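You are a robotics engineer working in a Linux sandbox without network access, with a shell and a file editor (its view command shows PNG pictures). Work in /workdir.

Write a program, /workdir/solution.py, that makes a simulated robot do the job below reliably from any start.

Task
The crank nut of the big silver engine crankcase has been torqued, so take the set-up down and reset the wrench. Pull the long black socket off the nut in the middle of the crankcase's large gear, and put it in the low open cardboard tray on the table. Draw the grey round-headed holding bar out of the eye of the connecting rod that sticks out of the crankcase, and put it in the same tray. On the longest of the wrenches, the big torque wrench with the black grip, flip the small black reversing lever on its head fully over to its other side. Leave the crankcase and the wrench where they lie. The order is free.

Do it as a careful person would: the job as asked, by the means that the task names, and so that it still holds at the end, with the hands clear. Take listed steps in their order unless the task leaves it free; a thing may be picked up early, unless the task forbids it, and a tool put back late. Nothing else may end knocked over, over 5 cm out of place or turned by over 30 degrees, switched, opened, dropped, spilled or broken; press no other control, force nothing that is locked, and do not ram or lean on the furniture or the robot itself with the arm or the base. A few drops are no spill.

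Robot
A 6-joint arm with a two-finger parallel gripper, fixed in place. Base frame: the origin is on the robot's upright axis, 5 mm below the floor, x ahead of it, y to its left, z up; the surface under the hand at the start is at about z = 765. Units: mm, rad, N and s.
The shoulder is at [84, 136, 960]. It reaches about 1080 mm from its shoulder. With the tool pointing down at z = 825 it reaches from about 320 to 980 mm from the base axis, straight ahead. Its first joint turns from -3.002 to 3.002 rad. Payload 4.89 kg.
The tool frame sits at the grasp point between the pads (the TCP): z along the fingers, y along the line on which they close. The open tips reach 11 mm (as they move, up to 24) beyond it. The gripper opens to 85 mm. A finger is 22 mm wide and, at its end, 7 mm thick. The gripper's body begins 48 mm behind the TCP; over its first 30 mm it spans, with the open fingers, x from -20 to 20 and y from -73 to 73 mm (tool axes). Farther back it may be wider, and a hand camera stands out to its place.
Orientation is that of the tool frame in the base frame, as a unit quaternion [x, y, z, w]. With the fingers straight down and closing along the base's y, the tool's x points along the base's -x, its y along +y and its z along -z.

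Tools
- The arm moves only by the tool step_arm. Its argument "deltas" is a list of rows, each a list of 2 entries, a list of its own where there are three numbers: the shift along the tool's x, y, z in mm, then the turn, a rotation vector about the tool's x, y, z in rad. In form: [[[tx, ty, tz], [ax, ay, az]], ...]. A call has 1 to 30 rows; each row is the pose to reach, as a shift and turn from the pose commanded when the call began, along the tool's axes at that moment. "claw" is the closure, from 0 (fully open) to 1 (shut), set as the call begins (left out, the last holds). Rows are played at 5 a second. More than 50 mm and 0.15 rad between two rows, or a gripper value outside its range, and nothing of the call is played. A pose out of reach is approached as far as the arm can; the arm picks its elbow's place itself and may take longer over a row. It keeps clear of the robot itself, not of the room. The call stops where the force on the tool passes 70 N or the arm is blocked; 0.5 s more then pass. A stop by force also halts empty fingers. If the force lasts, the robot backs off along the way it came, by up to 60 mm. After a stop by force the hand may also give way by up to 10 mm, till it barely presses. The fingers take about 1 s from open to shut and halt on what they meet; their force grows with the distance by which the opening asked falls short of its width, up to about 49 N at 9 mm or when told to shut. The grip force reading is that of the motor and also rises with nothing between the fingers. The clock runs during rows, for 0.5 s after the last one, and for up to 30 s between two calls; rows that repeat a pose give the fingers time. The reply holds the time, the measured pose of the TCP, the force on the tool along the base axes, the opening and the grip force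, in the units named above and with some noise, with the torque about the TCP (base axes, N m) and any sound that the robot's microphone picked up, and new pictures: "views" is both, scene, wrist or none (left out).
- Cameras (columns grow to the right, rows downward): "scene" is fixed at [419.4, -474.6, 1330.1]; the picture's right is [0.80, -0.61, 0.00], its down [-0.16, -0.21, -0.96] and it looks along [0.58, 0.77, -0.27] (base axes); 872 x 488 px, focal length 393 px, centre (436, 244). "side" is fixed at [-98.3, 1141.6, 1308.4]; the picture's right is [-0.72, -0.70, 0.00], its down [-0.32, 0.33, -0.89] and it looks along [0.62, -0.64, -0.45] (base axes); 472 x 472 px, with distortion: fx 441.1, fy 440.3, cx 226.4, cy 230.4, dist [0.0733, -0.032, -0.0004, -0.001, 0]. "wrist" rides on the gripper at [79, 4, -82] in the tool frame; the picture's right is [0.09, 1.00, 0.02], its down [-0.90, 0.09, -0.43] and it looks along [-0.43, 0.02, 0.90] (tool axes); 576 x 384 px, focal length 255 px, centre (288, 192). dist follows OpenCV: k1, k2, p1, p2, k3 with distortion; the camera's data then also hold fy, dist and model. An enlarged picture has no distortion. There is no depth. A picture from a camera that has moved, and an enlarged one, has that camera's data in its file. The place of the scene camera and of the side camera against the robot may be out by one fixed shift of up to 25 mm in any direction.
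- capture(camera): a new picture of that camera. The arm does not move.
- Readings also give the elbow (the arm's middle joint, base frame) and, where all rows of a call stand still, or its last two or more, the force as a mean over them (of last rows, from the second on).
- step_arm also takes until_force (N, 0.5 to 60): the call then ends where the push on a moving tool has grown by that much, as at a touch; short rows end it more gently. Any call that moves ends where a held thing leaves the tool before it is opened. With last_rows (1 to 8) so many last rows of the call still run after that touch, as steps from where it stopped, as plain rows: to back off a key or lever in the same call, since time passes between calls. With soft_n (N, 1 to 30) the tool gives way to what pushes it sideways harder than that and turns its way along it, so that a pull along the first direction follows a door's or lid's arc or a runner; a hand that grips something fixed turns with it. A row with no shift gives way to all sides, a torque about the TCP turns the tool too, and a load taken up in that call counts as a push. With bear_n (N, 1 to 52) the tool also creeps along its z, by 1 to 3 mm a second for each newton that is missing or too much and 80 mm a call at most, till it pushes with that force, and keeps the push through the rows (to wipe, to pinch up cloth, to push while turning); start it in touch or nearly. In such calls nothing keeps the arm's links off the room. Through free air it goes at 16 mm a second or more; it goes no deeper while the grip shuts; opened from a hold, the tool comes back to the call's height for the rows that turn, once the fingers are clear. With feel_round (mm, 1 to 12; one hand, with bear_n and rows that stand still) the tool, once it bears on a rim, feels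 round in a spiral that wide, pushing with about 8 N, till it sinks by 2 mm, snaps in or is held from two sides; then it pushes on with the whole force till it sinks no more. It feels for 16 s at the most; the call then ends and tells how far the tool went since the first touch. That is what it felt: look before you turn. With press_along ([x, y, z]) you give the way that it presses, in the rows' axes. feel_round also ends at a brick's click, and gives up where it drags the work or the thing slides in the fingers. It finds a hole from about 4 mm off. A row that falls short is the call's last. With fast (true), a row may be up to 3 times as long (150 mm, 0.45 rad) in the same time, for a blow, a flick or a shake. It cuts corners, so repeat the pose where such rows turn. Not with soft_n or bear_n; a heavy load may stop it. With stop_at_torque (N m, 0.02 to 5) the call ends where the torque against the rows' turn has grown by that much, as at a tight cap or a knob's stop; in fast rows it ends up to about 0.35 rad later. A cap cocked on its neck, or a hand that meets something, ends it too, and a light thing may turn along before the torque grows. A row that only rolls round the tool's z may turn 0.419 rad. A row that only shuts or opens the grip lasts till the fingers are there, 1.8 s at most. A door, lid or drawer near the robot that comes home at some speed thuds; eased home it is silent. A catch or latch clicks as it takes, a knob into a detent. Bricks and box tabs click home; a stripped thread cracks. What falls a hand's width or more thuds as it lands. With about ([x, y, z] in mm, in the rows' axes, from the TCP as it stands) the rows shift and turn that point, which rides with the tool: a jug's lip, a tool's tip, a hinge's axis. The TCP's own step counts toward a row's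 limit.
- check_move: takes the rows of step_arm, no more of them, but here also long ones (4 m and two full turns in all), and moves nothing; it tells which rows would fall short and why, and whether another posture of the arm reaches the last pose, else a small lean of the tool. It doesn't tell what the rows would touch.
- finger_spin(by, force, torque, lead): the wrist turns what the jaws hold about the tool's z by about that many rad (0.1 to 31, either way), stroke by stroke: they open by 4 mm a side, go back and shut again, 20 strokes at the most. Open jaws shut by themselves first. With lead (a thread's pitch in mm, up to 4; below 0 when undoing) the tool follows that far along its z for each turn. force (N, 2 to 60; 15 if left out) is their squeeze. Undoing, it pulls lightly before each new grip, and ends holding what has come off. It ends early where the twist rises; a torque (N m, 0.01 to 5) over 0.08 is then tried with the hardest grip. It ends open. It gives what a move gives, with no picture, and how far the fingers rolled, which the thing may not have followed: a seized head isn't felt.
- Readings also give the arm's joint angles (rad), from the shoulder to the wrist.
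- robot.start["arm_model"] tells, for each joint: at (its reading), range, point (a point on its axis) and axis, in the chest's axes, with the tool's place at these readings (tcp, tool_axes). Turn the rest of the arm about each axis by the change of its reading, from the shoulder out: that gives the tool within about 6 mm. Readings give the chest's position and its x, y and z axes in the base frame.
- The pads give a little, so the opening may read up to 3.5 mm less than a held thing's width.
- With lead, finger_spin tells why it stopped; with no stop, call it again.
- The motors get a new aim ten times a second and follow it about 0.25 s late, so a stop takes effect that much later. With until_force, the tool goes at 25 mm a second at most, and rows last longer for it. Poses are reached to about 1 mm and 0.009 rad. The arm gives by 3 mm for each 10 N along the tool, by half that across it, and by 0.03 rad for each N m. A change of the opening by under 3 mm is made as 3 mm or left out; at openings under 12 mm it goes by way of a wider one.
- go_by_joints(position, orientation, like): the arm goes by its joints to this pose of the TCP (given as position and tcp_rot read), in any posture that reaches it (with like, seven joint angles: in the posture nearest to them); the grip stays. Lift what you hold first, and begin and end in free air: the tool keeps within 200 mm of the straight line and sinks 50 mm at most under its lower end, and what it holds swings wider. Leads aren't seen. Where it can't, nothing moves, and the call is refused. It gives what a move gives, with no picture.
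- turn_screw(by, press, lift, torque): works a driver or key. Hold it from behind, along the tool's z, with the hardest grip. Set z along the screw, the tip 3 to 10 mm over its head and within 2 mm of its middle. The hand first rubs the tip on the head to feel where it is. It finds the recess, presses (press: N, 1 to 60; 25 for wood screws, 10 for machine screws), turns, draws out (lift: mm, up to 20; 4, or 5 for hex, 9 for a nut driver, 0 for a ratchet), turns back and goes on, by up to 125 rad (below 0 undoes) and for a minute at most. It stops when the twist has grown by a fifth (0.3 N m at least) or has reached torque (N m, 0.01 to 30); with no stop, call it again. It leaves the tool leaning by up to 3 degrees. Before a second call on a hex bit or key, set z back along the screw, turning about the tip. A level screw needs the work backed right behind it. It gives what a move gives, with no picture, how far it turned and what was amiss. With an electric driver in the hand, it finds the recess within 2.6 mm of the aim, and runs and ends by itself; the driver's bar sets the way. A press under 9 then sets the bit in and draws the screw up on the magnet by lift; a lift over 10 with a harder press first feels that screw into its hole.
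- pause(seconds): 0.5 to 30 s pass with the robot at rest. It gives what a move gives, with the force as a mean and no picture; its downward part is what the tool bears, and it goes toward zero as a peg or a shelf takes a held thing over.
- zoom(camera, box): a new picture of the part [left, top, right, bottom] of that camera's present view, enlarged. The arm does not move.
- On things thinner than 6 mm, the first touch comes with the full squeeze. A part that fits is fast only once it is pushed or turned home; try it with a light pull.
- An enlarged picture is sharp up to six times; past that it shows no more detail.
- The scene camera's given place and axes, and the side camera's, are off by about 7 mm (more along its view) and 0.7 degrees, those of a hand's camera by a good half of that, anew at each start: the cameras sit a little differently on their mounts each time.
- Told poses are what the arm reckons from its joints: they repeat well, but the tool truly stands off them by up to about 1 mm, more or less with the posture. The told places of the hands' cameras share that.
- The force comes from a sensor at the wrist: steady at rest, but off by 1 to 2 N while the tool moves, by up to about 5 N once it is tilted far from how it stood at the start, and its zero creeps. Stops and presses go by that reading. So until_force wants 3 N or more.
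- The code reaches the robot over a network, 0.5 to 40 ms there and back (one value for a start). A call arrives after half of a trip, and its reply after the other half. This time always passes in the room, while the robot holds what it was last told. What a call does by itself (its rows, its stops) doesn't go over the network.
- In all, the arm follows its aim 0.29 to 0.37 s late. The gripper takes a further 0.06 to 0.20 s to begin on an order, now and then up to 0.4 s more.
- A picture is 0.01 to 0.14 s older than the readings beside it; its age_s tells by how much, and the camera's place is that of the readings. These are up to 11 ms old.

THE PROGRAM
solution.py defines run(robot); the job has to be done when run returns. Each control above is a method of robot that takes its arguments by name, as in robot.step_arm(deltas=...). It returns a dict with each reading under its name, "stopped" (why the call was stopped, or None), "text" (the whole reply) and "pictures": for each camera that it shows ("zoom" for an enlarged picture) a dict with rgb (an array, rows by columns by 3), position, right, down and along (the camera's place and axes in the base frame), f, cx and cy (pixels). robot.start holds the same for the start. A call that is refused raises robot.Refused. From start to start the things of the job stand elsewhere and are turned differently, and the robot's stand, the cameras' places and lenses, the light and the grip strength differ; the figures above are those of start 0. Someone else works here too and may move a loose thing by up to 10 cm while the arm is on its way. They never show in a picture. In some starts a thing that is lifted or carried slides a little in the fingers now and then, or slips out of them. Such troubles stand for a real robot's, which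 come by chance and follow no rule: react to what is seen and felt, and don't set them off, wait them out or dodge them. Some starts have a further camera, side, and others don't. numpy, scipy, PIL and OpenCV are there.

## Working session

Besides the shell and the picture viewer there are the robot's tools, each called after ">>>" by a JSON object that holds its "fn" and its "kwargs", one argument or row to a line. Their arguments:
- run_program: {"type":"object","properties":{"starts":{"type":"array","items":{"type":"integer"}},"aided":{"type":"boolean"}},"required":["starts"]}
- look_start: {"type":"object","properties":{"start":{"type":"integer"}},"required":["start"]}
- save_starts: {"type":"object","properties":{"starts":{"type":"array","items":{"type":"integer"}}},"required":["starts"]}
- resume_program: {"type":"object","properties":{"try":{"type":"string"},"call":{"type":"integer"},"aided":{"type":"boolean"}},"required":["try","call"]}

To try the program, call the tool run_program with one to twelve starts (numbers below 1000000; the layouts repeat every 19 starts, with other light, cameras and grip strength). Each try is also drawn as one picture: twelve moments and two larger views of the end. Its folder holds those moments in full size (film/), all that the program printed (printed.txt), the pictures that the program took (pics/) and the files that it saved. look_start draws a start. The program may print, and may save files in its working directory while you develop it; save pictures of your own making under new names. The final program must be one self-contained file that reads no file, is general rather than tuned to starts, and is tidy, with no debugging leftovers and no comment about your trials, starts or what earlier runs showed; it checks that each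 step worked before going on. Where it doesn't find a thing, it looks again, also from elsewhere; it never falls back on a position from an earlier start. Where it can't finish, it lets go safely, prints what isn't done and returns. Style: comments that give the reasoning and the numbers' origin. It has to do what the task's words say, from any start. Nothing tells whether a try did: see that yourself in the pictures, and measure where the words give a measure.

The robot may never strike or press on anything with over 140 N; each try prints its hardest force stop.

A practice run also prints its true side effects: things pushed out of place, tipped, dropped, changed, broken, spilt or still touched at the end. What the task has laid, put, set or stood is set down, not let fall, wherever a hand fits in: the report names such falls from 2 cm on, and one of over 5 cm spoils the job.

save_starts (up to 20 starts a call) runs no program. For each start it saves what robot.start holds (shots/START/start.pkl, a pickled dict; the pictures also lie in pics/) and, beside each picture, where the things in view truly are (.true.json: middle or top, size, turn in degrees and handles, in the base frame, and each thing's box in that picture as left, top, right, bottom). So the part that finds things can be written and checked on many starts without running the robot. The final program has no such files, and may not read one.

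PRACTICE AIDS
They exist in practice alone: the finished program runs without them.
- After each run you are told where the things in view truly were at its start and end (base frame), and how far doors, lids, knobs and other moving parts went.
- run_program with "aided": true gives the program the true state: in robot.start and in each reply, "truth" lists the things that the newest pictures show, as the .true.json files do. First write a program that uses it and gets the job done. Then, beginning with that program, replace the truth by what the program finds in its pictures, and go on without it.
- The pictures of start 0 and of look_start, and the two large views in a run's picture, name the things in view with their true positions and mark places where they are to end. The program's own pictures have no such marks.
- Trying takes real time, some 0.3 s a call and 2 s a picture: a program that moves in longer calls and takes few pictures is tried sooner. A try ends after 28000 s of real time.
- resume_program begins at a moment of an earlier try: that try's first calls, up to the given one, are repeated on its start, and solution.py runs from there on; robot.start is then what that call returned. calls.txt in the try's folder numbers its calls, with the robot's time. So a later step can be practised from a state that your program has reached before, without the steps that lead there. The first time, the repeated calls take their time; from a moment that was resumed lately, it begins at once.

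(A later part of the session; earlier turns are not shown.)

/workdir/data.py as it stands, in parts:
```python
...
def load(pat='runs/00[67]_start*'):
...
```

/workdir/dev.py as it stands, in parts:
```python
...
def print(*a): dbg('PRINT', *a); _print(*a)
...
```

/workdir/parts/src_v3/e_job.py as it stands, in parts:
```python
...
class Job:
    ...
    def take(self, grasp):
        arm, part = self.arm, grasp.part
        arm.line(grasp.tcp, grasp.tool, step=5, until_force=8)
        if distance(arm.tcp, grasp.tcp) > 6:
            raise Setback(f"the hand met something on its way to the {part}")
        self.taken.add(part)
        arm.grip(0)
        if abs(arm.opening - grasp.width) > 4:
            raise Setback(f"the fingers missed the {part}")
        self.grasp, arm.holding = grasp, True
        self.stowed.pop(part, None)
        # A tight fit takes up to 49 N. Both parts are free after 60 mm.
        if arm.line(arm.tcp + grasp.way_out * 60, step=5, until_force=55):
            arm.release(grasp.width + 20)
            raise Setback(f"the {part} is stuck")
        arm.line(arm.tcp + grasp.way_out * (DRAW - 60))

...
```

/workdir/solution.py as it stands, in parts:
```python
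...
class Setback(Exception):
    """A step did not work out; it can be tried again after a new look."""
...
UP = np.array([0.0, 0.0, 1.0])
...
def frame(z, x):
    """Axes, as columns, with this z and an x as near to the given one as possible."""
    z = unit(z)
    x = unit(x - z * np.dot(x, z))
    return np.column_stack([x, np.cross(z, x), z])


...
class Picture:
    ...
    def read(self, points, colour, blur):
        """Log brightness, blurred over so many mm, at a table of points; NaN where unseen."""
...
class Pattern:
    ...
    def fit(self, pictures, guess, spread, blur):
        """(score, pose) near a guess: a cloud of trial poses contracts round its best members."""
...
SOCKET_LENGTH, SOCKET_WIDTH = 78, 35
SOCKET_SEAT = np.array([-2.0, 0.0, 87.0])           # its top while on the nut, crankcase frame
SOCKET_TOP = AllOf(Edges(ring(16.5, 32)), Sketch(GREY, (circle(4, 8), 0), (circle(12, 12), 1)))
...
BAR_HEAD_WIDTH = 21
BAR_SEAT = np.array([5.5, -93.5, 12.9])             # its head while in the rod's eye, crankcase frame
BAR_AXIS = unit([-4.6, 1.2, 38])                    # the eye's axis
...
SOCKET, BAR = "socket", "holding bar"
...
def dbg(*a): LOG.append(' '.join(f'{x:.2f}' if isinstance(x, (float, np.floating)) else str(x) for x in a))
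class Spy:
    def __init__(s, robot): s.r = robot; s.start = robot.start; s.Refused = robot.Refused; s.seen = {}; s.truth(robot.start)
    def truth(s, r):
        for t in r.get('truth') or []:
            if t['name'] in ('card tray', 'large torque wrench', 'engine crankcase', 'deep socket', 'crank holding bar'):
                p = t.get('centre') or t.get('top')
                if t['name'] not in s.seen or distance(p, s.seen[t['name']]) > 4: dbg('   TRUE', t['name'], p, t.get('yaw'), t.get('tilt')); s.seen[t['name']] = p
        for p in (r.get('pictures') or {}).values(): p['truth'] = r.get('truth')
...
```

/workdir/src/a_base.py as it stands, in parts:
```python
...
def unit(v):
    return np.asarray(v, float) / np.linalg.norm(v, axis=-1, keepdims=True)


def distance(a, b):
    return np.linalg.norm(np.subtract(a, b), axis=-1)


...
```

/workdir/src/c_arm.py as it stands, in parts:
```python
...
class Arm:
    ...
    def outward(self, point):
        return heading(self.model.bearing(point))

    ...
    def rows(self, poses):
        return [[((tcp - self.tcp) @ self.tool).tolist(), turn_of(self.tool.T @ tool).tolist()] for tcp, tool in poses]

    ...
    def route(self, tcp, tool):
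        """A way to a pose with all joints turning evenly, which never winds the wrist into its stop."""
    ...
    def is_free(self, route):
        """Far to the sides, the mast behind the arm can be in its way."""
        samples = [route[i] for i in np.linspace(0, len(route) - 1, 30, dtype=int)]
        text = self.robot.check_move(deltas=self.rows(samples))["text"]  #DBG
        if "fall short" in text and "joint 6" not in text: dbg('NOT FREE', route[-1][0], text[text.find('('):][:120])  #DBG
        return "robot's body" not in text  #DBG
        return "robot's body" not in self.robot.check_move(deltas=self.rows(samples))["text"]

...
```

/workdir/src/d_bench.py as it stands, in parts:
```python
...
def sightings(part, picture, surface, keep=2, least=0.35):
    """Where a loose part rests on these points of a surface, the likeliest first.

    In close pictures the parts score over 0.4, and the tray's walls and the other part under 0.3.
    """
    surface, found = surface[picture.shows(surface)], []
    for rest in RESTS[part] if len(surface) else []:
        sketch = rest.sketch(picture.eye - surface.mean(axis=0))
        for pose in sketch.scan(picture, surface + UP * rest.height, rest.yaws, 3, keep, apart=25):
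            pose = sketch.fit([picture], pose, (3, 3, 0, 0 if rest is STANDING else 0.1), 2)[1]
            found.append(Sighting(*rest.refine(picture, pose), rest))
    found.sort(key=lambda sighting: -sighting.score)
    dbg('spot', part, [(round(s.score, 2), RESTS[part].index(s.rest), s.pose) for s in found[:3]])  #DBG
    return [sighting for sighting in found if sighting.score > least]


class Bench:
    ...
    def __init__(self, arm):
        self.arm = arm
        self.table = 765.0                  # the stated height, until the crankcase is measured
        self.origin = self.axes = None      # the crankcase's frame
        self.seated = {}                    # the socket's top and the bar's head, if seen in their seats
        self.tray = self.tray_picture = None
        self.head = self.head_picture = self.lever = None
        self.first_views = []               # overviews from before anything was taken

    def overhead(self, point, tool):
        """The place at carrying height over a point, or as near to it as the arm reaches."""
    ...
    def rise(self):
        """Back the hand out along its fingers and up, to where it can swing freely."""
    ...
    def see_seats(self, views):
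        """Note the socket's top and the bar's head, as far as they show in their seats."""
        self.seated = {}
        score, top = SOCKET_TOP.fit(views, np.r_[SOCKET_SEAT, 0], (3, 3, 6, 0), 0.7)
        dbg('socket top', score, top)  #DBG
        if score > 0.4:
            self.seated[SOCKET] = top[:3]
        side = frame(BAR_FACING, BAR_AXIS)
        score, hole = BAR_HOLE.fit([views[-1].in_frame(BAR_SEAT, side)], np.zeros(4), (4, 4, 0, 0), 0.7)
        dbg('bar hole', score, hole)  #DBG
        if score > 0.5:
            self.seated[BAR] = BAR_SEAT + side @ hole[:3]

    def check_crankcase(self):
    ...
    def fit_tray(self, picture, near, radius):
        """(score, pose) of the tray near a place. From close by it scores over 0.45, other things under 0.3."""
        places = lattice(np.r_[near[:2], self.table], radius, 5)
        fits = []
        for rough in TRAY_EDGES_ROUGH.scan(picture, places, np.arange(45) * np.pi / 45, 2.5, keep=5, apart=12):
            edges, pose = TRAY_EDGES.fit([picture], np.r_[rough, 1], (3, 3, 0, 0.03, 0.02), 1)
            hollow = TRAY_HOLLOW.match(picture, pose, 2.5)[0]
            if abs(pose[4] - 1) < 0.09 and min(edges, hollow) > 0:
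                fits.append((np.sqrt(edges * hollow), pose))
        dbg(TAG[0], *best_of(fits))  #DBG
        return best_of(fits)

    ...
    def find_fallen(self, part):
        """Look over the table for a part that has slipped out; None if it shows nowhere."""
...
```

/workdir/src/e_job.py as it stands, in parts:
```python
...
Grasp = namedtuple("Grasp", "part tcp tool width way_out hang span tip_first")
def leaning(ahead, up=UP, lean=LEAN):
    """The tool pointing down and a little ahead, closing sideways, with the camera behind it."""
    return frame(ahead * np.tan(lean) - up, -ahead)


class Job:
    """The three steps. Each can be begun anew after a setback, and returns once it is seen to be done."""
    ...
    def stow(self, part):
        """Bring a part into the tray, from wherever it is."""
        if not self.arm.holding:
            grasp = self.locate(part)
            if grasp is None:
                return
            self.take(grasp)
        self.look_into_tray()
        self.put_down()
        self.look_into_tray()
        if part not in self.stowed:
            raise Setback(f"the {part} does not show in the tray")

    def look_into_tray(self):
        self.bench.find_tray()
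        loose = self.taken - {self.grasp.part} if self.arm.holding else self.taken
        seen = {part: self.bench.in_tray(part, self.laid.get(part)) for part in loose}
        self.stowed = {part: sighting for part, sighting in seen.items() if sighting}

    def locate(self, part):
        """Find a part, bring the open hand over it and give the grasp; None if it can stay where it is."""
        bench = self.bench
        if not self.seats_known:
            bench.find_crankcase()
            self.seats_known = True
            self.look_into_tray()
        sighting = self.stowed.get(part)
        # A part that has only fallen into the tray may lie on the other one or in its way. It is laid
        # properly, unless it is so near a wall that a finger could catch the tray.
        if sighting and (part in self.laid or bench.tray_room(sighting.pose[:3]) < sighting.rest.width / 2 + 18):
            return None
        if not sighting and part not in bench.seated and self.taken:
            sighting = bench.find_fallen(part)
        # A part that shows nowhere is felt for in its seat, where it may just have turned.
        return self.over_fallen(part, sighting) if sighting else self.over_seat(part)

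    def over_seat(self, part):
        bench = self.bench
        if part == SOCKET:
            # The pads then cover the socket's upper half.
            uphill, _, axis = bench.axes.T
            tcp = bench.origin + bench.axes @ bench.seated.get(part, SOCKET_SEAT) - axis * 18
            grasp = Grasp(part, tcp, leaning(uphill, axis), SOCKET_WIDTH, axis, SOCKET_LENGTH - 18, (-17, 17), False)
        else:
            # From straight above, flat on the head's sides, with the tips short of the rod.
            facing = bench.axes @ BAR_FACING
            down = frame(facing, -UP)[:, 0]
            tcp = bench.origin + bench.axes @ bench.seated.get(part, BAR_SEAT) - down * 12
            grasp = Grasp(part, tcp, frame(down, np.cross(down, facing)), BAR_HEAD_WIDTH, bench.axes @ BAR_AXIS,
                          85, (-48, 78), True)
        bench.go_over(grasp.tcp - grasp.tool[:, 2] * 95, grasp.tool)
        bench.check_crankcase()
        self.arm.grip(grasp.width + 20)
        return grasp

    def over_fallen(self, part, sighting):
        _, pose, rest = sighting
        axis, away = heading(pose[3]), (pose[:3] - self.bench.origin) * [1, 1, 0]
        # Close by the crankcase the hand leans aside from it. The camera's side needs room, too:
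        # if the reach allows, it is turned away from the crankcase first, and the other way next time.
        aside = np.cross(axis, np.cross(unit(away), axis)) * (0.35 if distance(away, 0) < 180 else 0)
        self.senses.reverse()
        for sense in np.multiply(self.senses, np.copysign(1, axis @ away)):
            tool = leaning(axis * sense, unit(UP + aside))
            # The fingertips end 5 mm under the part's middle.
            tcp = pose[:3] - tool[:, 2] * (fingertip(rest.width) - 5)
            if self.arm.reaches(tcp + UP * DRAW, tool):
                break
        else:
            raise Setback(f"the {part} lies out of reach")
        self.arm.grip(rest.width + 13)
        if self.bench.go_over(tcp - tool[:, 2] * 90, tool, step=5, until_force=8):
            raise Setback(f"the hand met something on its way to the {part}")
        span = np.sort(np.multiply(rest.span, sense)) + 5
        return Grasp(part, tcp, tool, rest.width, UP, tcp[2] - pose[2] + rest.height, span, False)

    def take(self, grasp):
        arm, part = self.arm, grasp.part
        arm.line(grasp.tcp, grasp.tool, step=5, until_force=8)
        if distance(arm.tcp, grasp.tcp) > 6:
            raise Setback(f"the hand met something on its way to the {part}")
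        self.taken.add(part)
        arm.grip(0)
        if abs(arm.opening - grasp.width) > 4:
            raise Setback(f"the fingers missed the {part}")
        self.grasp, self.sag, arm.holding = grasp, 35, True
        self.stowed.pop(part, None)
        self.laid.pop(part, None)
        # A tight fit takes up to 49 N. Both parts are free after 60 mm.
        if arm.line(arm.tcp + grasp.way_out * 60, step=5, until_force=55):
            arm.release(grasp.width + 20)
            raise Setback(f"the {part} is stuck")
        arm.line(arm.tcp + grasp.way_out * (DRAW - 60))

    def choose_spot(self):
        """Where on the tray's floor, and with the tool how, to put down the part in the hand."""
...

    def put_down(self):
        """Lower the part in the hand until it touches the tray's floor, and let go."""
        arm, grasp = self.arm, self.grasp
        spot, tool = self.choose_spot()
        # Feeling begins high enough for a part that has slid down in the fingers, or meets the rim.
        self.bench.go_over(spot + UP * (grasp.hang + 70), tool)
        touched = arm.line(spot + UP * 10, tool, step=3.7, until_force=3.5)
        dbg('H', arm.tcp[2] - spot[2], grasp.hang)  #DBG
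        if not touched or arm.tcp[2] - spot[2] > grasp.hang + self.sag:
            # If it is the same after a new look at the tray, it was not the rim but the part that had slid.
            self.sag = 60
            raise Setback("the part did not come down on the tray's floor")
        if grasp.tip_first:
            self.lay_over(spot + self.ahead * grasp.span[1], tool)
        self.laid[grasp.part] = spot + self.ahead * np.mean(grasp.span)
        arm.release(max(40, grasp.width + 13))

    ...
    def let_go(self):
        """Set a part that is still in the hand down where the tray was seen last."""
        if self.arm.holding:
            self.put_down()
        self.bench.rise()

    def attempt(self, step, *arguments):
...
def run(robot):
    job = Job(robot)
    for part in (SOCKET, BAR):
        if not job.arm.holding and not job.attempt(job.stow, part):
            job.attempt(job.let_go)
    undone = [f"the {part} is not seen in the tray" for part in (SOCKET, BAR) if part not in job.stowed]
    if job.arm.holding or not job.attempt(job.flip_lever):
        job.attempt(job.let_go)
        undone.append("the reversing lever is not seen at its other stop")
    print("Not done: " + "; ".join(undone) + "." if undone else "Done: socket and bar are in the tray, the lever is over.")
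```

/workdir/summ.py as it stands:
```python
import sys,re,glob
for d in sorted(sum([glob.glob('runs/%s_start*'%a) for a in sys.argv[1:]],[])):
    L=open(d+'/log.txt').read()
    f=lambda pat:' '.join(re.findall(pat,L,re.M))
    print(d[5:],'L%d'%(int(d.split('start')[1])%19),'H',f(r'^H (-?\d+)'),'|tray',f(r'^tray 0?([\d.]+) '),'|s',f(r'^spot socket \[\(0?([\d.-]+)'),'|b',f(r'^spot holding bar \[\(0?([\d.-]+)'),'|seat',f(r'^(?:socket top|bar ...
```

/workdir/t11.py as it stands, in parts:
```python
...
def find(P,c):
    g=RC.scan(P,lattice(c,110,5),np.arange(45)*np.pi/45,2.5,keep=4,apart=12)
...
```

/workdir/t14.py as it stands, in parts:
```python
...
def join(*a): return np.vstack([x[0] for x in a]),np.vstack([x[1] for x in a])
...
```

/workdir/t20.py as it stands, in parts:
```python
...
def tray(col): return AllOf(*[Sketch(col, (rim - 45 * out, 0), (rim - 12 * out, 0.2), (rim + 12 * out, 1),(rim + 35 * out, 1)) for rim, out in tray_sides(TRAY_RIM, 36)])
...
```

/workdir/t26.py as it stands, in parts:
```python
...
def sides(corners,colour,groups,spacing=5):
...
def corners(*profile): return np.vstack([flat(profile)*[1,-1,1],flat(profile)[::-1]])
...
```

```bash
cd /workdir && python summ.py 025; grep -n -A14 "^spot at" runs/025_start2018/log.txt | cut -c1-220; grep -h "^spot holding" runs/02[45]*/log.txt | cut -c1-250
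```

```text
025_start2013 L18 H 58 78 30 0 |tray .62 .60 .65 .61 .61 |s .65 .63 .66 |b .56 |seat .58 .91 |chk .45 .71 |head .83 .69 .80 |lev -25.3 25.1 |g ['52']  
025_start2014 L0 H 58 79 32 0 |tray .54 .56 .54 .55 .54 |s .6 .62 .64 |b .56 |seat .62 .90 |chk .64 .74 |head .83 .65 .77 |lev -25.1 24.8 |g ['44']  
025_start2015 L1 H 59 86 35 1 |tray .46 .48 .46 .49 .52 |s .51 .52 .52 |b .58 |seat .64 .91 |chk .47 .72 |head .81 .63 .82 |lev -25.5 25.3 |g ['46']  
025_start2016 L2 H 59 79 33 0 |tray .52 .52 .56 .56 .58 |s .64 .59 .61 |b .5 |seat .60 .90 |chk .48 .74 |head .82 .75 .81 |lev -26.5 25.6 |g ['45']  
025_start2017 L3 H 60 98 39 0 |tray .57 .54 .57 .54 .55 |s .59 .59 .58 |b .58 |seat .56 .90 |chk .48 .62 |head .86 .76 .83 |lev -26.9 25.4 |g ['75']  
025_start2018 L4 H 59 81 33 0 |tray .53 .53 .53 .53 .51 |s .63 .62 .61 |b .53 |seat .61 .90 |chk .56 .61 |head .85 .60 .77 |lev -25.1 24.8 |g ['77']  
025_start2019 L5 H 58 95 38 0 |tray .51 .53 .53 .54 .57 |s .52 .52 .49 |b .53 |seat .66 .87 |chk .50 .63 |head .84 .79 .83 |lev -26.1 24.6 |g ['48']  
025_start2020 L6 H 60 79 33 1 |tray .55 .49 .54 .53 .54 |s .67 .68 .68 |b .6 |seat .54 .91 |chk .55 .79 |head .81 .68 .82 |lev -25.1 24.2 |g ['50']  
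025_start2021 L7 H 58 81 34 0 |tray .54 .52 .53 .52 .53 |s .59 .61 .61 |b .59 |seat .59 .89 |chk .58 .75 |head .84 .73 .85 |lev -26.1 24.5 |g ['94']  
025_start2022 L8 H 58 80 33 0 |tray .56 .59 .57 .57 .59 |s .56 .52 .54 |b .6 |seat .59 .88 |chk .49 .55 |head .78 .65 .78 |lev -22.9 26.6 |g ['32']  
025_start2023 L9 H 58 79 33 0 |tray .52 .51 .50 .51 .51 |s .59 .58 .57 |b .55 |seat .57 .91 |chk .52 .71 |head .82 .74 .84 |lev -26.2 24.4 |g ['45']  
025_start2024 L10 H 58 80 34 0 |tray .53 .54 .57 .59 .58 .58 |s .65 .61 .61 |b .47 |seat .62 .90 |chk .57 .75 |head .83 .68 .82 |lev -25.9 25.4 |g ['29']  
41:spot at 24.00 -42.00 1.00
42-  #34 t=62.6 n=6 {} [500.7, 751.9, 1103.3] F [0.5, -0.5, -3.2] w 35.60 g 77.90 
43-  #35 t=64.8 n=8 {} [500.5, 751.4, 897.2] F [0.9, -0.6, -3.1] w 35.60 g 77.40 
44-  #36 t=69.8 n=30 {'until_force': 3.5} [500.6, 751.8, 826.9] F [0.8, -0.4, -3.0] w 35.60 g 77.60 ["stopped in row 22: the force on the tool changed by as much as was asked; the commanded pose now lies on the row's lin
45-H 59.54 60
46-  #37 t=71.6 n=5 {'claw': 0.43529411764705883} [500.6, 751.8, 826.9] F [1.1, -0.3, -1.0] w 47.60 g 0.00 
47-  #38 t=72.9 n=3 {} [492.9, 738.1, 884.8] F [0.9, 0.6, -0.6] w 47.60 g 0.00 
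48-  #39 t=75.4 n=9 {} [492.8, 737.8, 1102.8] F [0.7, 0.4, -1.0] w 47.60 g 0.00 
49-aim lean 0.00 [0.46 0.89 0.  ] [0.46 0.89 0.  ]
50-  #41 t=77.1 n=5 {} [430.0, 725.6, 1186.0] F [0.9, 0.1, -0.9] w 47.60 g 0.00 
51-tray 0.53 [454.65 752.63 763.36   2.63   0.99]
52-spot socket [(0.63, 0, array([498.65, 752.73, 806.36,  -0.01])), (0.2, 1, array([455.15, 651.61, 783.86,   2.67])), (0.18, 1, array([497.91, 746.83, 783.86,   0.94]))]
53-  #43 t=83.2 n=20 {} [763.6, 193.7, 1105.3] F [1.2, 0.5, -1.2] w 47.60 g 0.00 
54-  #44 t=84.6 n=4 {} [763.5, 195.5, 1040.3] F [0.6, 1.0, -1.3] w 47.60 g 0.00 
55-check case 0.61 [ 1.57 -0.91  0.    0.  ]
--
66:spot at 0.00 48.00 39.56
67-  #55 t=108.1 n=6 {} [403.0, 760.5, 1103.6] F [1.6, 0.3, -2.6] w 20.80 g 77.30 
68-  #56 t=110.4 n=8 {} [403.5, 761.2, 922.3] F [0.6, 0.2, -2.3] w 20.80 g 77.90 
69-  #57 t=115.5 n=30 {'until_force': 3.5} [402.8, 760.6, 848.4] F [0.6, -0.5, -1.2] w 20.80 g 77.90 ["stopped in row 23: the force on the tool changed by as much as was asked; the commanded pose now lies on the row's li
70-H 81.04 85
71-  #58 t=117.2 n=5 {'claw': 0.7764705882352941} [402.8, 760.6, 848.6] F [0.7, -0.3, -2.4] w 20.80 g 24.20 
72-  #59 t=122.0 n=25 {'until_force': 16} [391.1, 738.1, 801.3] F [0.7, -0.9, -0.1] w 20.80 g 21.50 ["stopped in row 21: the force on the tool changed by as much as was asked; the commanded pose now lies on the row's lin
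73-H 33.94
74-  #60 t=124.1 n=5 {'claw': 0.5294117647058824} [390.5, 737.2, 801.0] F [1.3, 0.6, -0.5] w 40.40 g 0.10 
75-  #61 t=125.6 n=4 {} [383.5, 723.7, 858.7] F [1.1, -0.3, -1.1] w 40.40 g 0.10 
76-  #62 t=128.3 n=10 {} [383.1, 723.5, 1103.9] F [1.5, 0.0, -1.5] w 40.40 g 0.00 
77-aim lean 0.00 [0.46 0.89 0.  ] [0.46 0.89 0.  ]
78-  #64 t=130.0 n=5 {} [429.8, 725.2, 1184.5] F [0.3, 0.7, -1.0] w 40.40 g 0.10 
79-tray 0.51 [455.7  754.44 763.36   2.65   0.99]
80-spot socket [(0.61, 0, array([498.26, 753.76, 806.36,   0.  ])), (0.18, 1, array([383.39, 774.38, 783.86,   1.02])), (0.16, 1, array([498.93, 752.  , 783.86,   0.97]))]
spot holding bar [(0.5, 0, array([479.11, 625.07, 779.63,   1.06])), (0.45, 0, array([479.48, 623.41, 779.63,   1.07])), (0.41, 1, array([480.59, 625.91, 774.63,   1.07]))]
spot holding bar [(0.56, 0, array([452.47, 555.74, 781.84,   1.56])), (0.55, 0, array([452.73, 555.8 , 781.84,   1.56])), (0.4, 1, array([453.07, 556.72, 776.84,   1.57]))]
spot holding bar [(0.6, 0, array([ -4.52, 648.19, 771.31,   1.12])), (0.49, 0, array([ -3.82, 649.42, 771.31,   1.11])), (0.47, 1, array([ -5.66, 648.64, 766.31,   1.1 ]))]
spot holding bar [(0.58, 0, array([470.12, 787.57, 774.57,   0.75])), (0.39, 1, array([469.67, 790.18, 769.57,   0.7 ])), (0.28, 1, array([542.34, 743.32, 769.57,   3.86]))]
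spot holding bar [(0.51, 0, array([710.38, 131.81, 771.37,   0.81])), (0.27, 1, array([708.19, 133.93, 766.37,   0.72])), (0.21, 1, array([857.03, 108.23, 766.37,   0.3 ]))]
spot holding bar [(0.3, 1, array([684.88, 745.13, 774.43,   4.15])), (0.29, 1, array([592.92, 712.4 , 774.43,   1.59])), (0.24, 0, array([592.96, 710.35, 779.43,   1.57]))]
spot holding bar [(0.29, 1, array([592.92, 712.4 , 774.43,   1.59])), (0.27, 1, array([592.95, 712.33, 774.43,   1.59])), (0.24, 0, array([592.96, 710.35, 779.43,   1.57]))]
spot holding bar [(0.51, 0, array([  3.04, 674.27, 773.45,   1.47])), (0.32, 0, array([  2.31, 671.75, 773.45,   1.46])), (0.32, 1, array([  1.44, 674.47, 768.45,   1.43]))]
spot holding bar [(0.6, 0, array([ 91.36, 547.51, 781.95,   2.25])), (0.57, 0, array([ 91.52, 547.32, 781.95,   2.25])), (0.31, 1, array([ 86.51, 556.09, 776.95,   5.31]))]
spot holding bar [(0.55, 0, array([504.6 , 755.69, 780.55,   0.45])), (0.54, 0, array([504.96, 756.65, 780.55,   0.46])), (0.45, 1, array([505.39, 757.95, 775.55,   0.41]))]
spot holding bar [(0.56, 0, array([514.18, 679.66, 785.48,   1.04])), (0.38, 1, array([514.44, 680.59, 780.48,   1.04])), (0.22, 1, array([594.52, 643.08, 780.48,   3.88]))]
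spot holding bar [(0.57, 0, array([351.18, 748.72, 778.2 ,   1.69])), (0.45, 1, array([352.23, 748.63, 773.2 ,   1.73])), (0.19, 0, array([352.41, 741.33, 778.2 ,   1.7 ]))]
spot holding bar [(0.63, 0, array([450.24, 585.19, 773.13,   0.5 ])), (0.62, 0, array([450.01, 585.11, 773.13,   0.49])), (0.52, 1, array([450.28, 585.63, 768.13,   0.49]))]
spot holding bar [(0.56, 0, array([326.42, 772.27, 771.76,   1.69])), (0.46, 1, array([327.22, 773.27, 766.76,   1.7 ])), (0.22, 1, array([407.37, 808.62, 766.76,   4.42]))]
spot holding bar [(0.56, 0, array([416.64, 827.9 , 784.14,   0.74])), (0.44, 1, array([416.51, 830.17, 779.14,   0.7 ])), (0.33, 0, array([419.53, 830.96, 784.14,   0.73]))]
spot holding bar [(0.58, 0, array([437.37, 428.2 , 788.51,   0.36])), (0.49, 1, array([438.57, 428.18, 783.51,   0.38])), (0.27, 1, array([485.08, 359.58, 783.51,   3.66]))]
spot holding bar [(0.5, 0, array([ 658.62, -456.08,  782.79,    6.12])), (0.38, 1, array([ 659.29, -456.42,  777.79,    6.12])), (0.24, 1, array([ 667.41, -543.57,  777.79,    2.83]))]
spot holding bar [(0.58, 0, array([397.07, 542.69, 775.1 ,   0.92])), (0.42, 1, array([396.45, 544.59, 770.1 ,   0.88])), (0.27, 0, array([395.75, 539.33, 775.1 ,   0.92]))]
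spot holding bar [(0.53, 0, array([404.2 , 765.94, 782.86,   1.07])), (0.3, 0, array([380.1 , 728.76, 782.86,   1.02])), (0.28, 1, array([409.81, 773.99, 777.86,   4.28]))]
spot holding bar [(0.53, 0, array([870.35, 148.59, 776.29,   5.74])), (0.53, 0, array([870.42, 148.56, 776.29,   5.74])), (0.5, 1, array([870.83, 147.52, 771.29,   5.75]))]
spot holding bar [(0.6, 0, array([483.65, 627.8 , 779.56,   1.07])), (0.45, 1, array([483.51, 629.44, 774.56,   1.04])), (0.41, 0, array([482.11, 625.57, 779.56,   1.07]))]
spot holding bar [(0.59, 0, array([453.  , 561.39, 781.02,   1.54])), (0.58, 0, array([453.11, 561.41, 781.02,   1.54])), (0.47, 1, array([453.05, 561.23, 776.02,   1.54]))]
spot holding bar [(0.6, 0, array([ -0.29, 646.96, 771.7 ,   1.15])), (0.48, 1, array([ -1.72, 648.16, 766.7 ,   1.11])), (0.35, 0, array([ -2.15, 644.92, 771.7 ,   1.17]))]
spot holding bar [(0.55, 0, array([468.02, 784.57, 775.42,   0.76])), (0.55, 0, array([468.02, 784.57, 775.42,   0.76])), (0.4, 1, array([467.82, 786.56, 770.42,   0.73]))]
spot holding bar [(0.47, 0, array([712.22, 126.59, 771.8 ,   0.79])), (0.3, 1, array([713.1 , 127.15, 766.8 ,   0.81])), (0.23, 1, array([790.1 ,  83.19, 766.8 ,   3.59]))]
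```

```bash
cd /workdir && echo socket; grep -h "^socket top" runs/0{1[4-9],2*}_*/log.txt | awk '{print $3}' | sort -n | uniq -c | awk '{printf "%s×%s ", $2, $1}'; echo; echo bar; grep -h "^bar hole" runs/0{1[4-9],2*}_*/log.txt | awk '{print $3}' | sort -n | uniq -c | awk '{printf "%s×%s ", $2, $1}'; echo; grep -h "^bar hole" runs/02[45]_*/log.txt | head -24; grep -h "^socket top" runs/02[45]_*/log.txt | head -24; cat drop.py moved.py
```

```text
socket
0.09×1 0.10×1 0.11×4 0.12×8 0.13×16 0.14×11 0.15×9 0.16×6 0.17×1 0.52×1 0.53×1 0.54×2 0.55×1 0.56×5 0.57×5 0.58×9 0.59×9 0.60×6 0.61×4 0.62×8 0.63×4 0.64×8 0.66×2 
bar
0.35×2 0.37×2 0.38×3 0.39×4 0.40×2 0.41×1 0.42×4 0.43×2 0.44×1 0.45×1 0.82×1 0.84×2 0.85×2 0.86×6 0.87×10 0.88×9 0.89×10 0.90×18 0.91×16 0.92×15 0.93×5 0.94×6 
bar hole 0.88 [-0.63  0.14  0.    0.  ]
bar hole 0.94 [-0.94  1.37  0.    0.  ]
bar hole 0.92 [-0.5  -0.12  0.    0.  ]
bar hole 0.90 [-0.65  0.51  0.    0.  ]
bar hole 0.88 [-0.81  0.49  0.    0.  ]
bar hole 0.85 [-0.49 -0.21  0.    0.  ]
bar hole 0.91 [-0.76  0.65  0.    0.  ]
bar hole 0.92 [-0.55  0.33  0.    0.  ]
bar hole 0.87 [-0.92  0.72  0.    0.  ]
bar hole 0.92 [-0.61  0.47  0.    0.  ]
bar hole 0.88 [-0.68  0.44  0.    0.  ]
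bar hole 0.90 [-0.68  0.1   0.    0.  ]
bar hole 0.91 [-0.86  0.47  0.    0.  ]
bar hole 0.90 [-0.42  0.04  0.    0.  ]
bar hole 0.91 [-0.74  0.58  0.    0.  ]
bar hole 0.90 [-0.73  0.47  0.    0.  ]
bar hole 0.90 [-0.63  0.3   0.    0.  ]
bar hole 0.90 [-0.38 -0.8   0.    0.  ]
bar hole 0.87 [-0.56  0.09  0.    0.  ]
bar hole 0.91 [-0.64  0.11  0.    0.  ]
bar hole 0.89 [-0.86  0.22  0.    0.  ]
bar hole 0.88 [-0.87  0.67  0.    0.  ]
bar hole 0.91 [-0.91  0.61  0.    0.  ]
bar hole 0.90 [-0.91  1.05  0.    0.  ]
socket top 0.59 [-1.6   0.87 87.37  0.  ]
socket top 0.58 [-1.34  0.63 86.53  0.  ]
socket top 0.52 [-1.97  0.01 86.61  0.  ]
socket top 0.60 [-2.5   0.46 86.89  0.  ]
socket top 0.58 [-1.    0.46 87.18  0.  ]
socket top 0.59 [-2.2   0.57 87.55  0.  ]
socket top 0.53 [-2.15  0.82 87.18  0.  ]
socket top 0.57 [-2.13  0.93 87.2   0.  ]
socket top 0.62 [-2.31  0.4  87.44  0.  ]
socket top 0.59 [-2.17  0.82 86.61  0.  ]
socket top 0.59 [-2.03  0.82 87.52  0.  ]
socket top 0.62 [-2.14  0.57 87.37  0.  ]
socket top 0.58 [-1.01  0.27 87.55  0.  ]
socket top 0.62 [-2.07  0.69 86.51  0.  ]
socket top 0.64 [-1.97  1.   87.4   0.  ]
socket top 0.60 [-1.86  1.02 87.45  0.  ]
socket top 0.56 [-1.8   0.33 88.34  0.  ]
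socket top 0.61 [-1.7   0.89 87.46  0.  ]
socket top 0.66 [-2.23  0.74 86.99  0.  ]
socket top 0.54 [-1.29  0.6  88.14  0.  ]
socket top 0.59 [-1.88  0.37 87.16  0.  ]
socket top 0.59 [-2.29  0.19 87.32  0.  ]
socket top 0.57 [-1.72 -0.76 86.3   0.  ]
socket top 0.62 [-1.86  0.83 86.68  0.  ]
# deliberate drops: which part and when follows from the start's lens data (a hash), for practice
_take = Job.take
STATE = {}
def scenario(spy):
    return int(abs(spy.start['position'][0] * 7 + spy.start['pictures']['wrist']['f'] * 1000 + spy.start['pictures']['wrist']['position'][0] * 10)) 
def slip(arm):
    r = arm.robot.r
    z = [[[0, 0, 0], [0, 0, 0]]]
    r.step_arm(deltas=z * 6, claw=1 - (arm.opening + 14) / 85)
    arm.note(r.step_arm(deltas=z * 6, claw=1.0))
    dbg('DROPPED at', arm.tcp, arm.opening)
PLAN = {}   # part -> where
def take(self, grasp):
    arm = self.arm; part = grasp.part
    if not STATE:
        k = scenario(arm.robot); STATE['k'] = k
        PLAN[SOCKET] = WHERE[k % len(WHERE)]; PLAN[BAR] = WHERE[k // 7 % len(WHERE)]; _print('PLAN', PLAN)
    where = PLAN.pop(part, None)
    if where is None: return _take(self, grasp)
    if isinstance(where, int):
        line = arm.line
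        def cut(tcp, tool=None, step=30, **o):
            if o.get('until_force') == 55:
                del arm.line
                line(arm.tcp + grasp.way_out * where, step=5, **o); slip(arm)
            return line(tcp, tool, step, **o)
        arm.line = cut
        return _take(self, grasp)
    _take(self, grasp)
    spot, tool = self.choose_spot()
    goal = self.bench.overhead(spot - self.ahead * 60, tool)
    if where == 'tray': self.bench.go_over(spot - self.ahead * 60 + UP * 230, tool)
    else: arm.play(arm.route(arm.tcp + (goal - arm.tcp) * where, tool))
    slip(arm)
Job.take = take
Job.flip_lever = lambda self: None
WHERE = [25, 50, 90, 140, 0.4, 0.7, 'tray']
# practice: spoil what is known of the tray, crankcase and wrench once each, as if they had been moved
DONE = set(); RNG = []
def push(job, what):
    if not RNG: RNG.append(np.random.default_rng(int(abs(job.arm.robot.start['position'][0] * 10))))
    if what in DONE: return None
    DONE.add(what); r = RNG[0]
    d = heading(r.uniform(0, TAU)) * r.uniform(40, 100); a = r.uniform(-0.25, 0.25)
    print('MOVED', what, d.round(), round(a, 2)); return d, a
_take, _seat, _head = Job.take, Job.over_seat, Bench.find_head
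def take(self, grasp):
    _take(self, grasp)
    if m := push(self, 'tray' + grasp.part): self.bench.tray = self.bench.tray + np.r_[m[0], m[1], 0]
def over_seat(self, part):
    if m := push(self, 'case' + part): self.bench.origin = self.bench.origin + m[0]; self.bench.axes = turn(UP * m[1]) @ self.bench.axes
    return _seat(self, part)
def find_head(self):
    _head(self)
    if m := push(self, 'head'):
        v = self.head_picture; R = turn(UP * m[1]); v.eye = self.head[:3] + m[0] + R @ (v.eye - self.head[:3]); v.axes = R @ v.axes
        self.head = self.head + np.r_[m[0], m[1]]
Job.take, Job.over_seat, Bench.find_head = take, over_seat, find_head
```

```bash
cd /workdir; python - <<'E'
import json,glob
seen={}
for f in sorted(glob.glob('shots/*/pics/*.true.json')):
    d=json.load(open(f))
    things=d if isinstance(d,list) else d.get('things',d)
    for t in things:
        if isinstance(t,dict) and (t['name'] in('card tray','deep socket') or 'goal' in t['name']):
            seen.setdefault(t['name'],[]).append({k:v for k,v in t.items() if k not in('box','name')})
for k,v in seen.items():
    print(k,len(v)); print(v[0]); print(sorted({tuple(x.get('size',())) for x in v}))
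E
```

```text
deep socket 153
{'centre': [805.0, 268.0, 965.0], 'size': [36.0, 33.0, 78.0], 'yaw': -105.0, 'tilt': 152, 'foot_top_z': [922.0, 1009.0]}
[(36.0, 33.0, 78.0)]
card tray 150
{'top': [453.0, 805.0, 769.0], 'size': [169.0, 208.0], 'yaw': 134.0}
[(167.0, 206.0), (168.0, 206.0), (169.0, 208.0), (169.0, 209.0), (170.0, 209.0), (171.0, 211.0), (172.0, 212.0), (174.0, 214.0), (175.0, 215.0), (175.0, 216.0), (177.0, 217.0), (177.0, 218.0), (178.0, 219.0), (178.0, 220.0), (180.0, 221.0)]
```

```bash
cd /workdir && cp -r src parts/src_v4 && python - <<'E'
import re
def sub(path, a, b):
    s=open(path).read(); assert s.count(a)==1,(path,a,s.count(a)); open(path,'w').write(s.replace(a,b))
B,J,A='src/d_bench.py','src/e_job.py','src/c_arm.py'
sub(B,"""        self.seated = {}                    # the socket's top and the bar's head, if seen in their seats
""","""        self.seats = {}                     # where in that frame the socket's top and the bar's head were seen
        self.seated = set()                 # the parts that the last look showed there
""")
sub(B,'''        self.seated = {}
        score, top = SOCKET_TOP.fit(views, np.r_[SOCKET_SEAT, 0], (3, 3, 6, 0), 0.7)
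        dbg('socket top', score, top)  #DBG
        if score > 0.4:
            self.seated[SOCKET] = top[:3]
''','''        seen = {}
        score, top = SOCKET_TOP.fit(views, np.r_[SOCKET_SEAT, 0], (3, 3, 6, 0), 0.7)
        dbg('socket top', score, top)  #DBG
        if score > 0.35:    # halfway between the socket and the bare nut
            seen[SOCKET] = top[:3]
''')
sub(B,'''        if score > 0.5:
            self.seated[BAR] = BAR_SEAT + side @ hole[:3]
''','''        if score > 0.62:    # halfway between the hole and the casting behind it
            seen[BAR] = BAR_SEAT + side @ hole[:3]
        self.seats.update(seen)
        self.seated = set(seen)
''')
sub(B,"From close by it scores over 0.45, other things under 0.3.","From close by it scores over 0.4, other things up to 0.3.")
sub(B,"In close pictures the parts score over 0.4, and the tray's walls and the other part under 0.3.","In plain view from close by the parts score over 0.4, the tray's walls and the other part up to 0.3.")
sub(J,'''        if not sighting and part not in bench.seated and self.taken:
            sighting = bench.find_fallen(part)
        # A part that shows nowhere is felt for in its seat, where it may just have turned.
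        return self.over_fallen(part, sighting) if sighting else self.over_seat(part)

    def over_seat(self, part):
        bench = self.bench
''','''        if not sighting and part not in bench.seated:
            sighting = bench.find_fallen(part)
        if sighting:
            return self.over_fallen(part, sighting)
        # A part that was seen in its seat and now shows nowhere may just have turned there, and is felt for.
        if part not in bench.seats:
            raise Setback(f"the {part} is nowhere to be seen")
        return self.over_seat(part)

    def over_seat(self, part):
        bench = self.bench
        seat = bench.origin + bench.axes @ bench.seats[part]
''')
sub(J,'''            tcp = bench.origin + bench.axes @ bench.seated.get(part, SOCKET_SEAT) - axis * 18
            grasp = Grasp(part, tcp, leaning(uphill, axis), SOCKET_WIDTH, axis, SOCKET_LENGTH - 18, (-17, 17), False)
''','''            grasp = Grasp(part, seat - axis * 18, leaning(uphill, axis), SOCKET_WIDTH, way_out=axis,
                          hang=SOCKET_LENGTH - 18, span=(-17, 17), tip_first=False)
''')
sub(J,'''            tcp = bench.origin + bench.axes @ bench.seated.get(part, BAR_SEAT) - down * 12
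            grasp = Grasp(part, tcp, frame(down, np.cross(down, facing)), BAR_HEAD_WIDTH, bench.axes @ BAR_AXIS,
                          85, (-48, 78), True)
''','''            grasp = Grasp(part, seat - down * 12, frame(down, np.cross(down, facing)), BAR_HEAD_WIDTH,
                          way_out=bench.axes @ BAR_AXIS, hang=85, span=(-48, 78), tip_first=True)
''')
sub(J,'''        return Grasp(part, tcp, tool, rest.width, UP, tcp[2] - pose[2] + rest.height, span, False)
''','''        hang = tcp[2] - pose[2] + rest.height
        return Grasp(part, tcp, tool, rest.width, way_out=UP, hang=hang, span=span, tip_first=False)
''')
sub(J,'''        self.put_down()
        self.look_into_tray()
''','''        self.put_down(*self.choose_spot())
        self.look_into_tray()
''')
sub(J,'''    def put_down(self):
        """Lower the part in the hand until it touches the tray's floor, and let go."""
        arm, grasp = self.arm, self.grasp
        spot, tool = self.choose_spot()
''','''    def put_down(self, spot, tool):
        """Lower the part in the hand until it touches, and let go."""
        arm, grasp = self.arm, self.grasp
''')
sub(J,'''        """Set a part that is still in the hand down where the tray was seen last."""
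        if self.arm.holding:
            self.put_down()
        self.bench.rise()
''','''        """Set a part that is still in the hand down where the tray was seen last, or else in front of that."""
        if self.arm.holding:
            try:
                spot, tool = self.choose_spot()
            except Setback:
                # 230 mm: half the tray's diagonal, and what a bar takes ahead of the hand.
                self.ahead = self.arm.outward(self.bench.tray)
                spot, tool = self.bench.tray[:3] - self.ahead * 230, leaning(self.ahead)
            self.put_down(spot, tool)
        self.bench.rise()
''')
sub(J,'''    print("Not done: " + "; ".join(undone) + "." if undone else "Done: socket and bar are in the tray, the lever is over.")
''','''    if undone:
        print(f"Not done: {'; '.join(undone)}.")
    else:
        print("Done: socket and bar are in the tray, and the lever is over.")
''')
sub(A,'''        text = self.robot.check_move(deltas=self.rows(samples))["text"]  #DBG
        if "fall short" in text and "joint 6" not in text: dbg('NOT FREE', route[-1][0], text[text.find('('):][:120])  #DBG
        return "robot's body" not in text  #DBG
''','')
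E
./build.sh final && awk 'length>120{print FILENAME": "FNR": "length}' solution.py; python -m pyflakes solution.py 2>&1 | head; grep -n -i -E "dbg|TAG|KEEP|trial|start|earlier|run " solution.py; python - <<'E'
import ast,re
src=open('/workdir/solution.py').read()
t=ast.parse(src)
names=set()
for n in ast.walk(t):
    if isinstance(n,(ast.FunctionDef,ast.ClassDef)): names.add(n.name)
    if isinstance(n,ast.Name) and isinstance(n.ctx,ast.Store): names.add(n.id)
    if isinstance(n,ast.Attribute) and isinstance(n.ctx,ast.Store): names.add(n.attr)
    if isinstance(n,ast.arg): names.add(n.arg)
print('used once:',[n for n in names if len(re.findall(r'\b'+n+r'\b',src))<2])
E
```

```text
1171 solution.py
python3.13: No module named pyflakes
29:    return np.asarray(v, float) / np.linalg.norm(v, axis=-1, keepdims=True)
93:    run = np.r_[0, np.cumsum(distance(sides, 0))]
184:    def scan(self, picture, places, yaws, blur, keep=1, apart=60):
191:        for _ in range(keep):
198:        """(score, pose) near a guess: a cloud of trial poses contracts round its best members."""
200:        trials = guess + np.multiply(spread, random.standard_normal((400, len(guess))))
201:        trials[0] = guess
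203:            scores = self.score(pictures, trials, blur)
204:            best = trials[np.argsort(-scores)[:25]]
206:            trials = np.vstack([best[0], best[:8].mean(axis=0) + scatter])
221:        count = np.maximum(1, np.isfinite(values).sum(axis=1, keepdims=True))
222:        values = np.nan_to_num(values - np.nansum(values, axis=1, keepdims=True) / count)
255:        level = np.median(np.nan_to_num(inside), axis=1, keepdims=True)
444:    def __init__(self, start):
445:        model = start["arm_model"]
446:        chest, axes = np.array(start["chest position"]), np.array(start["chest axes"]).T
492:        self.model = Kinematics(robot.start)
493:        self.note(robot.start)
496:        self.lens = Picture(robot.start["pictures"]["wrist"], self.tcp, self.tool, self.opening, self.mount)
609:def sightings(part, picture, surface, keep=2, least=0.35):
617:        for pose in sketch.scan(picture, surface + UP * rest.height, rest.yaws, 3, keep, apart=25):
625:    """Finds the things on the table and keeps what is known of them."""
686:                    for pose in pattern.scan(picture, places, yaws, 5, keep=4)]
703:        poses = ALL_BOLT_HOLES.scan(view, shifts, np.arange(-4, 5) * 0.018, 1.2, keep=3, apart=4)
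789:        for rough in TRAY_EDGES_ROUGH.scan(picture, places, np.arange(45) * np.pi / 45, 2.5, keep=5, apart=12):
877:                                1.2, keep=3, apart=5)
used once: []
```

```bash
cd /workdir && python - <<'E'
def sub(path, a, b, n=1):
    s=open(path).read(); assert n is None or s.count(a)==n,(path,a,s.count(a)); open(path,'w').write(s.replace(a,b))
A,B,J='src/a_base.py','src/d_bench.py','src/e_job.py'
sub(A,"a cloud of trial poses","a cloud of random poses")
sub(A,"trials","cloud",None)
sub(A,'''    run = np.r_[0, np.cumsum(distance(sides, 0))]
    at = np.arange(spacing / 2, run[-1], spacing)
    side = np.searchsorted(run, at) - 1
    ahead = unit(sides[side])
    return corners[side] + ahead * (at - run[side])[:, None], np.cross(ahead, UP)
''','''    way = np.r_[0, np.cumsum(distance(sides, 0))]
    at = np.arange(spacing / 2, way[-1], spacing)
    side = np.searchsorted(way, at) - 1
    ahead = unit(sides[side])
    return corners[side] + ahead * (at - way[side])[:, None], np.cross(ahead, UP)
''')
sub(J,'''            # From straight above, flat on the head's sides, with the tips short of the rod.
''','''            # From straight above, flat on the head's sides, with the tips short of the rod. The bar then
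            # hangs about 45 degrees ahead; laid over, it needs its own length and a finger's half width.
''')
sub(J,'''        self.grasp, self.sag, arm.holding = grasp, 35, True
''','''        self.grasp, arm.holding = grasp, True
        self.sag = 35       # less than the tray's depth, so that its rim is not taken for its floor
''')
E
cat > giveup.py <<'E'
# practice: the tray is never in reach for the bar
_cs = Job.choose_spot
def choose_spot(self):
    if self.grasp.part == BAR: raise Setback("the tray is out of reach")
    return _cs(self)
Job.choose_spot = choose_spot
E
./build.sh dev giveup.py
```

```text
1238 solution.py
```

>>> {"fn": "run_program", "kwargs": {
  "starts": [2019],
  "aided": true
}}

```text
start 2019: the program ran to its end; ended at 453 s after 208 calls; force stops 0; side effects: holding bar is still touched; picture: runs/026_start2019/film.png
truly, at the start (base frame, mm): deep socket middle [694.0, -521.0, 957.0], turned -157.0 degrees; card tray top [851.0, 112.0, 761.0], turned 149.0 degrees; crank holding bar middle [614.0, -588.0, 895.0], turned -161.0 degrees; large torque wrench reversing lever middle [826.0, -368.0, 783.0], turned to -0.0 degrees (shut 0.0, open 50.0)
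truly, at the end (base frame, mm): deep socket middle [856.0, 61.0, 800.0], turned -95.0 degrees; card tray top [851.0, 112.0, 761.0], turned 149.0 degrees; crank holding bar middle [634.0, 81.0, 753.0], turned -82.0 degrees; large torque wrench reversing lever middle [826.0, -368.0, 783.0], turned to -0.0 degrees (shut 0.0, open 50.0); funnel middle [610.0, -138.0, 819.0], turned 91.0 degrees; low cardboard tray middle [851.0, 112.0, 782.0], turned 149.0 degrees; small torque wrench setting grip middle [819.0, -254.0, 774.0], turned to 0.0 degrees (shut 0.0, open 270.0)
truly, parts that move: large torque wrench reversing lever turns from 0 (shut) to 50 (open) degrees: -0 at the start, -0 to -0 on the way, -0 at the end; large starter gear turns from 0 (shut) to 360 (open) degrees: 0 at the start, 0 to 0 on the way, 0 at the end; small idler gear turns from 0 (shut) to 360 (open) degrees: -0 at the start, -0 to -0 on the way, -0 at the end; crankshaft turns from 0 (shut) to 360 (open) degrees: -0.2 at the start, -0.2 to -0.2 on the way, -0.2 at the end; connecting rod turns from 0 (shut) to 360 (open) degrees: -12.3 at the start, -12.3 to -12.3 on the way, -12.3 at the end; cam chain turns from -100 (shut) to 100 (open) degrees: -1.5 at the start, -1.5 to -1.5 on the way, -1.5 at the end; cam chain turns from -100 (shut) to 100 (open) degrees: 1.4 at the start, 1.4 to 1.4 on the way, 1.4 at the end; chain tensioner guide turns from 0 (shut) to 12 (open) degrees: -0 at the start, -0 to -0 on the way, -0 at the end
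Setback: the tray is out of reach.
Setback: the tray is out of reach.
Setback: the tray is out of reach.
Setback: the tray is out of reach.
Setback: the tray is out of reach.
Setback: the bar's head did not come down.
Setback: the bar's head did not come down.
Setback: the bar's head did not come down.
Setback: the bar's head did not come down.
Setback: the bar's head did not come down.
Setback: the bar's head did not come down.
Setback: the bar's head did not come down.
Setback: the bar's head did not come down.
Setback: the bar's head did not come down.
Setback: the bar's head did not come down.
Not done: the holding bar is not seen in the tray; the reversing lever is not seen at its other stop.
```

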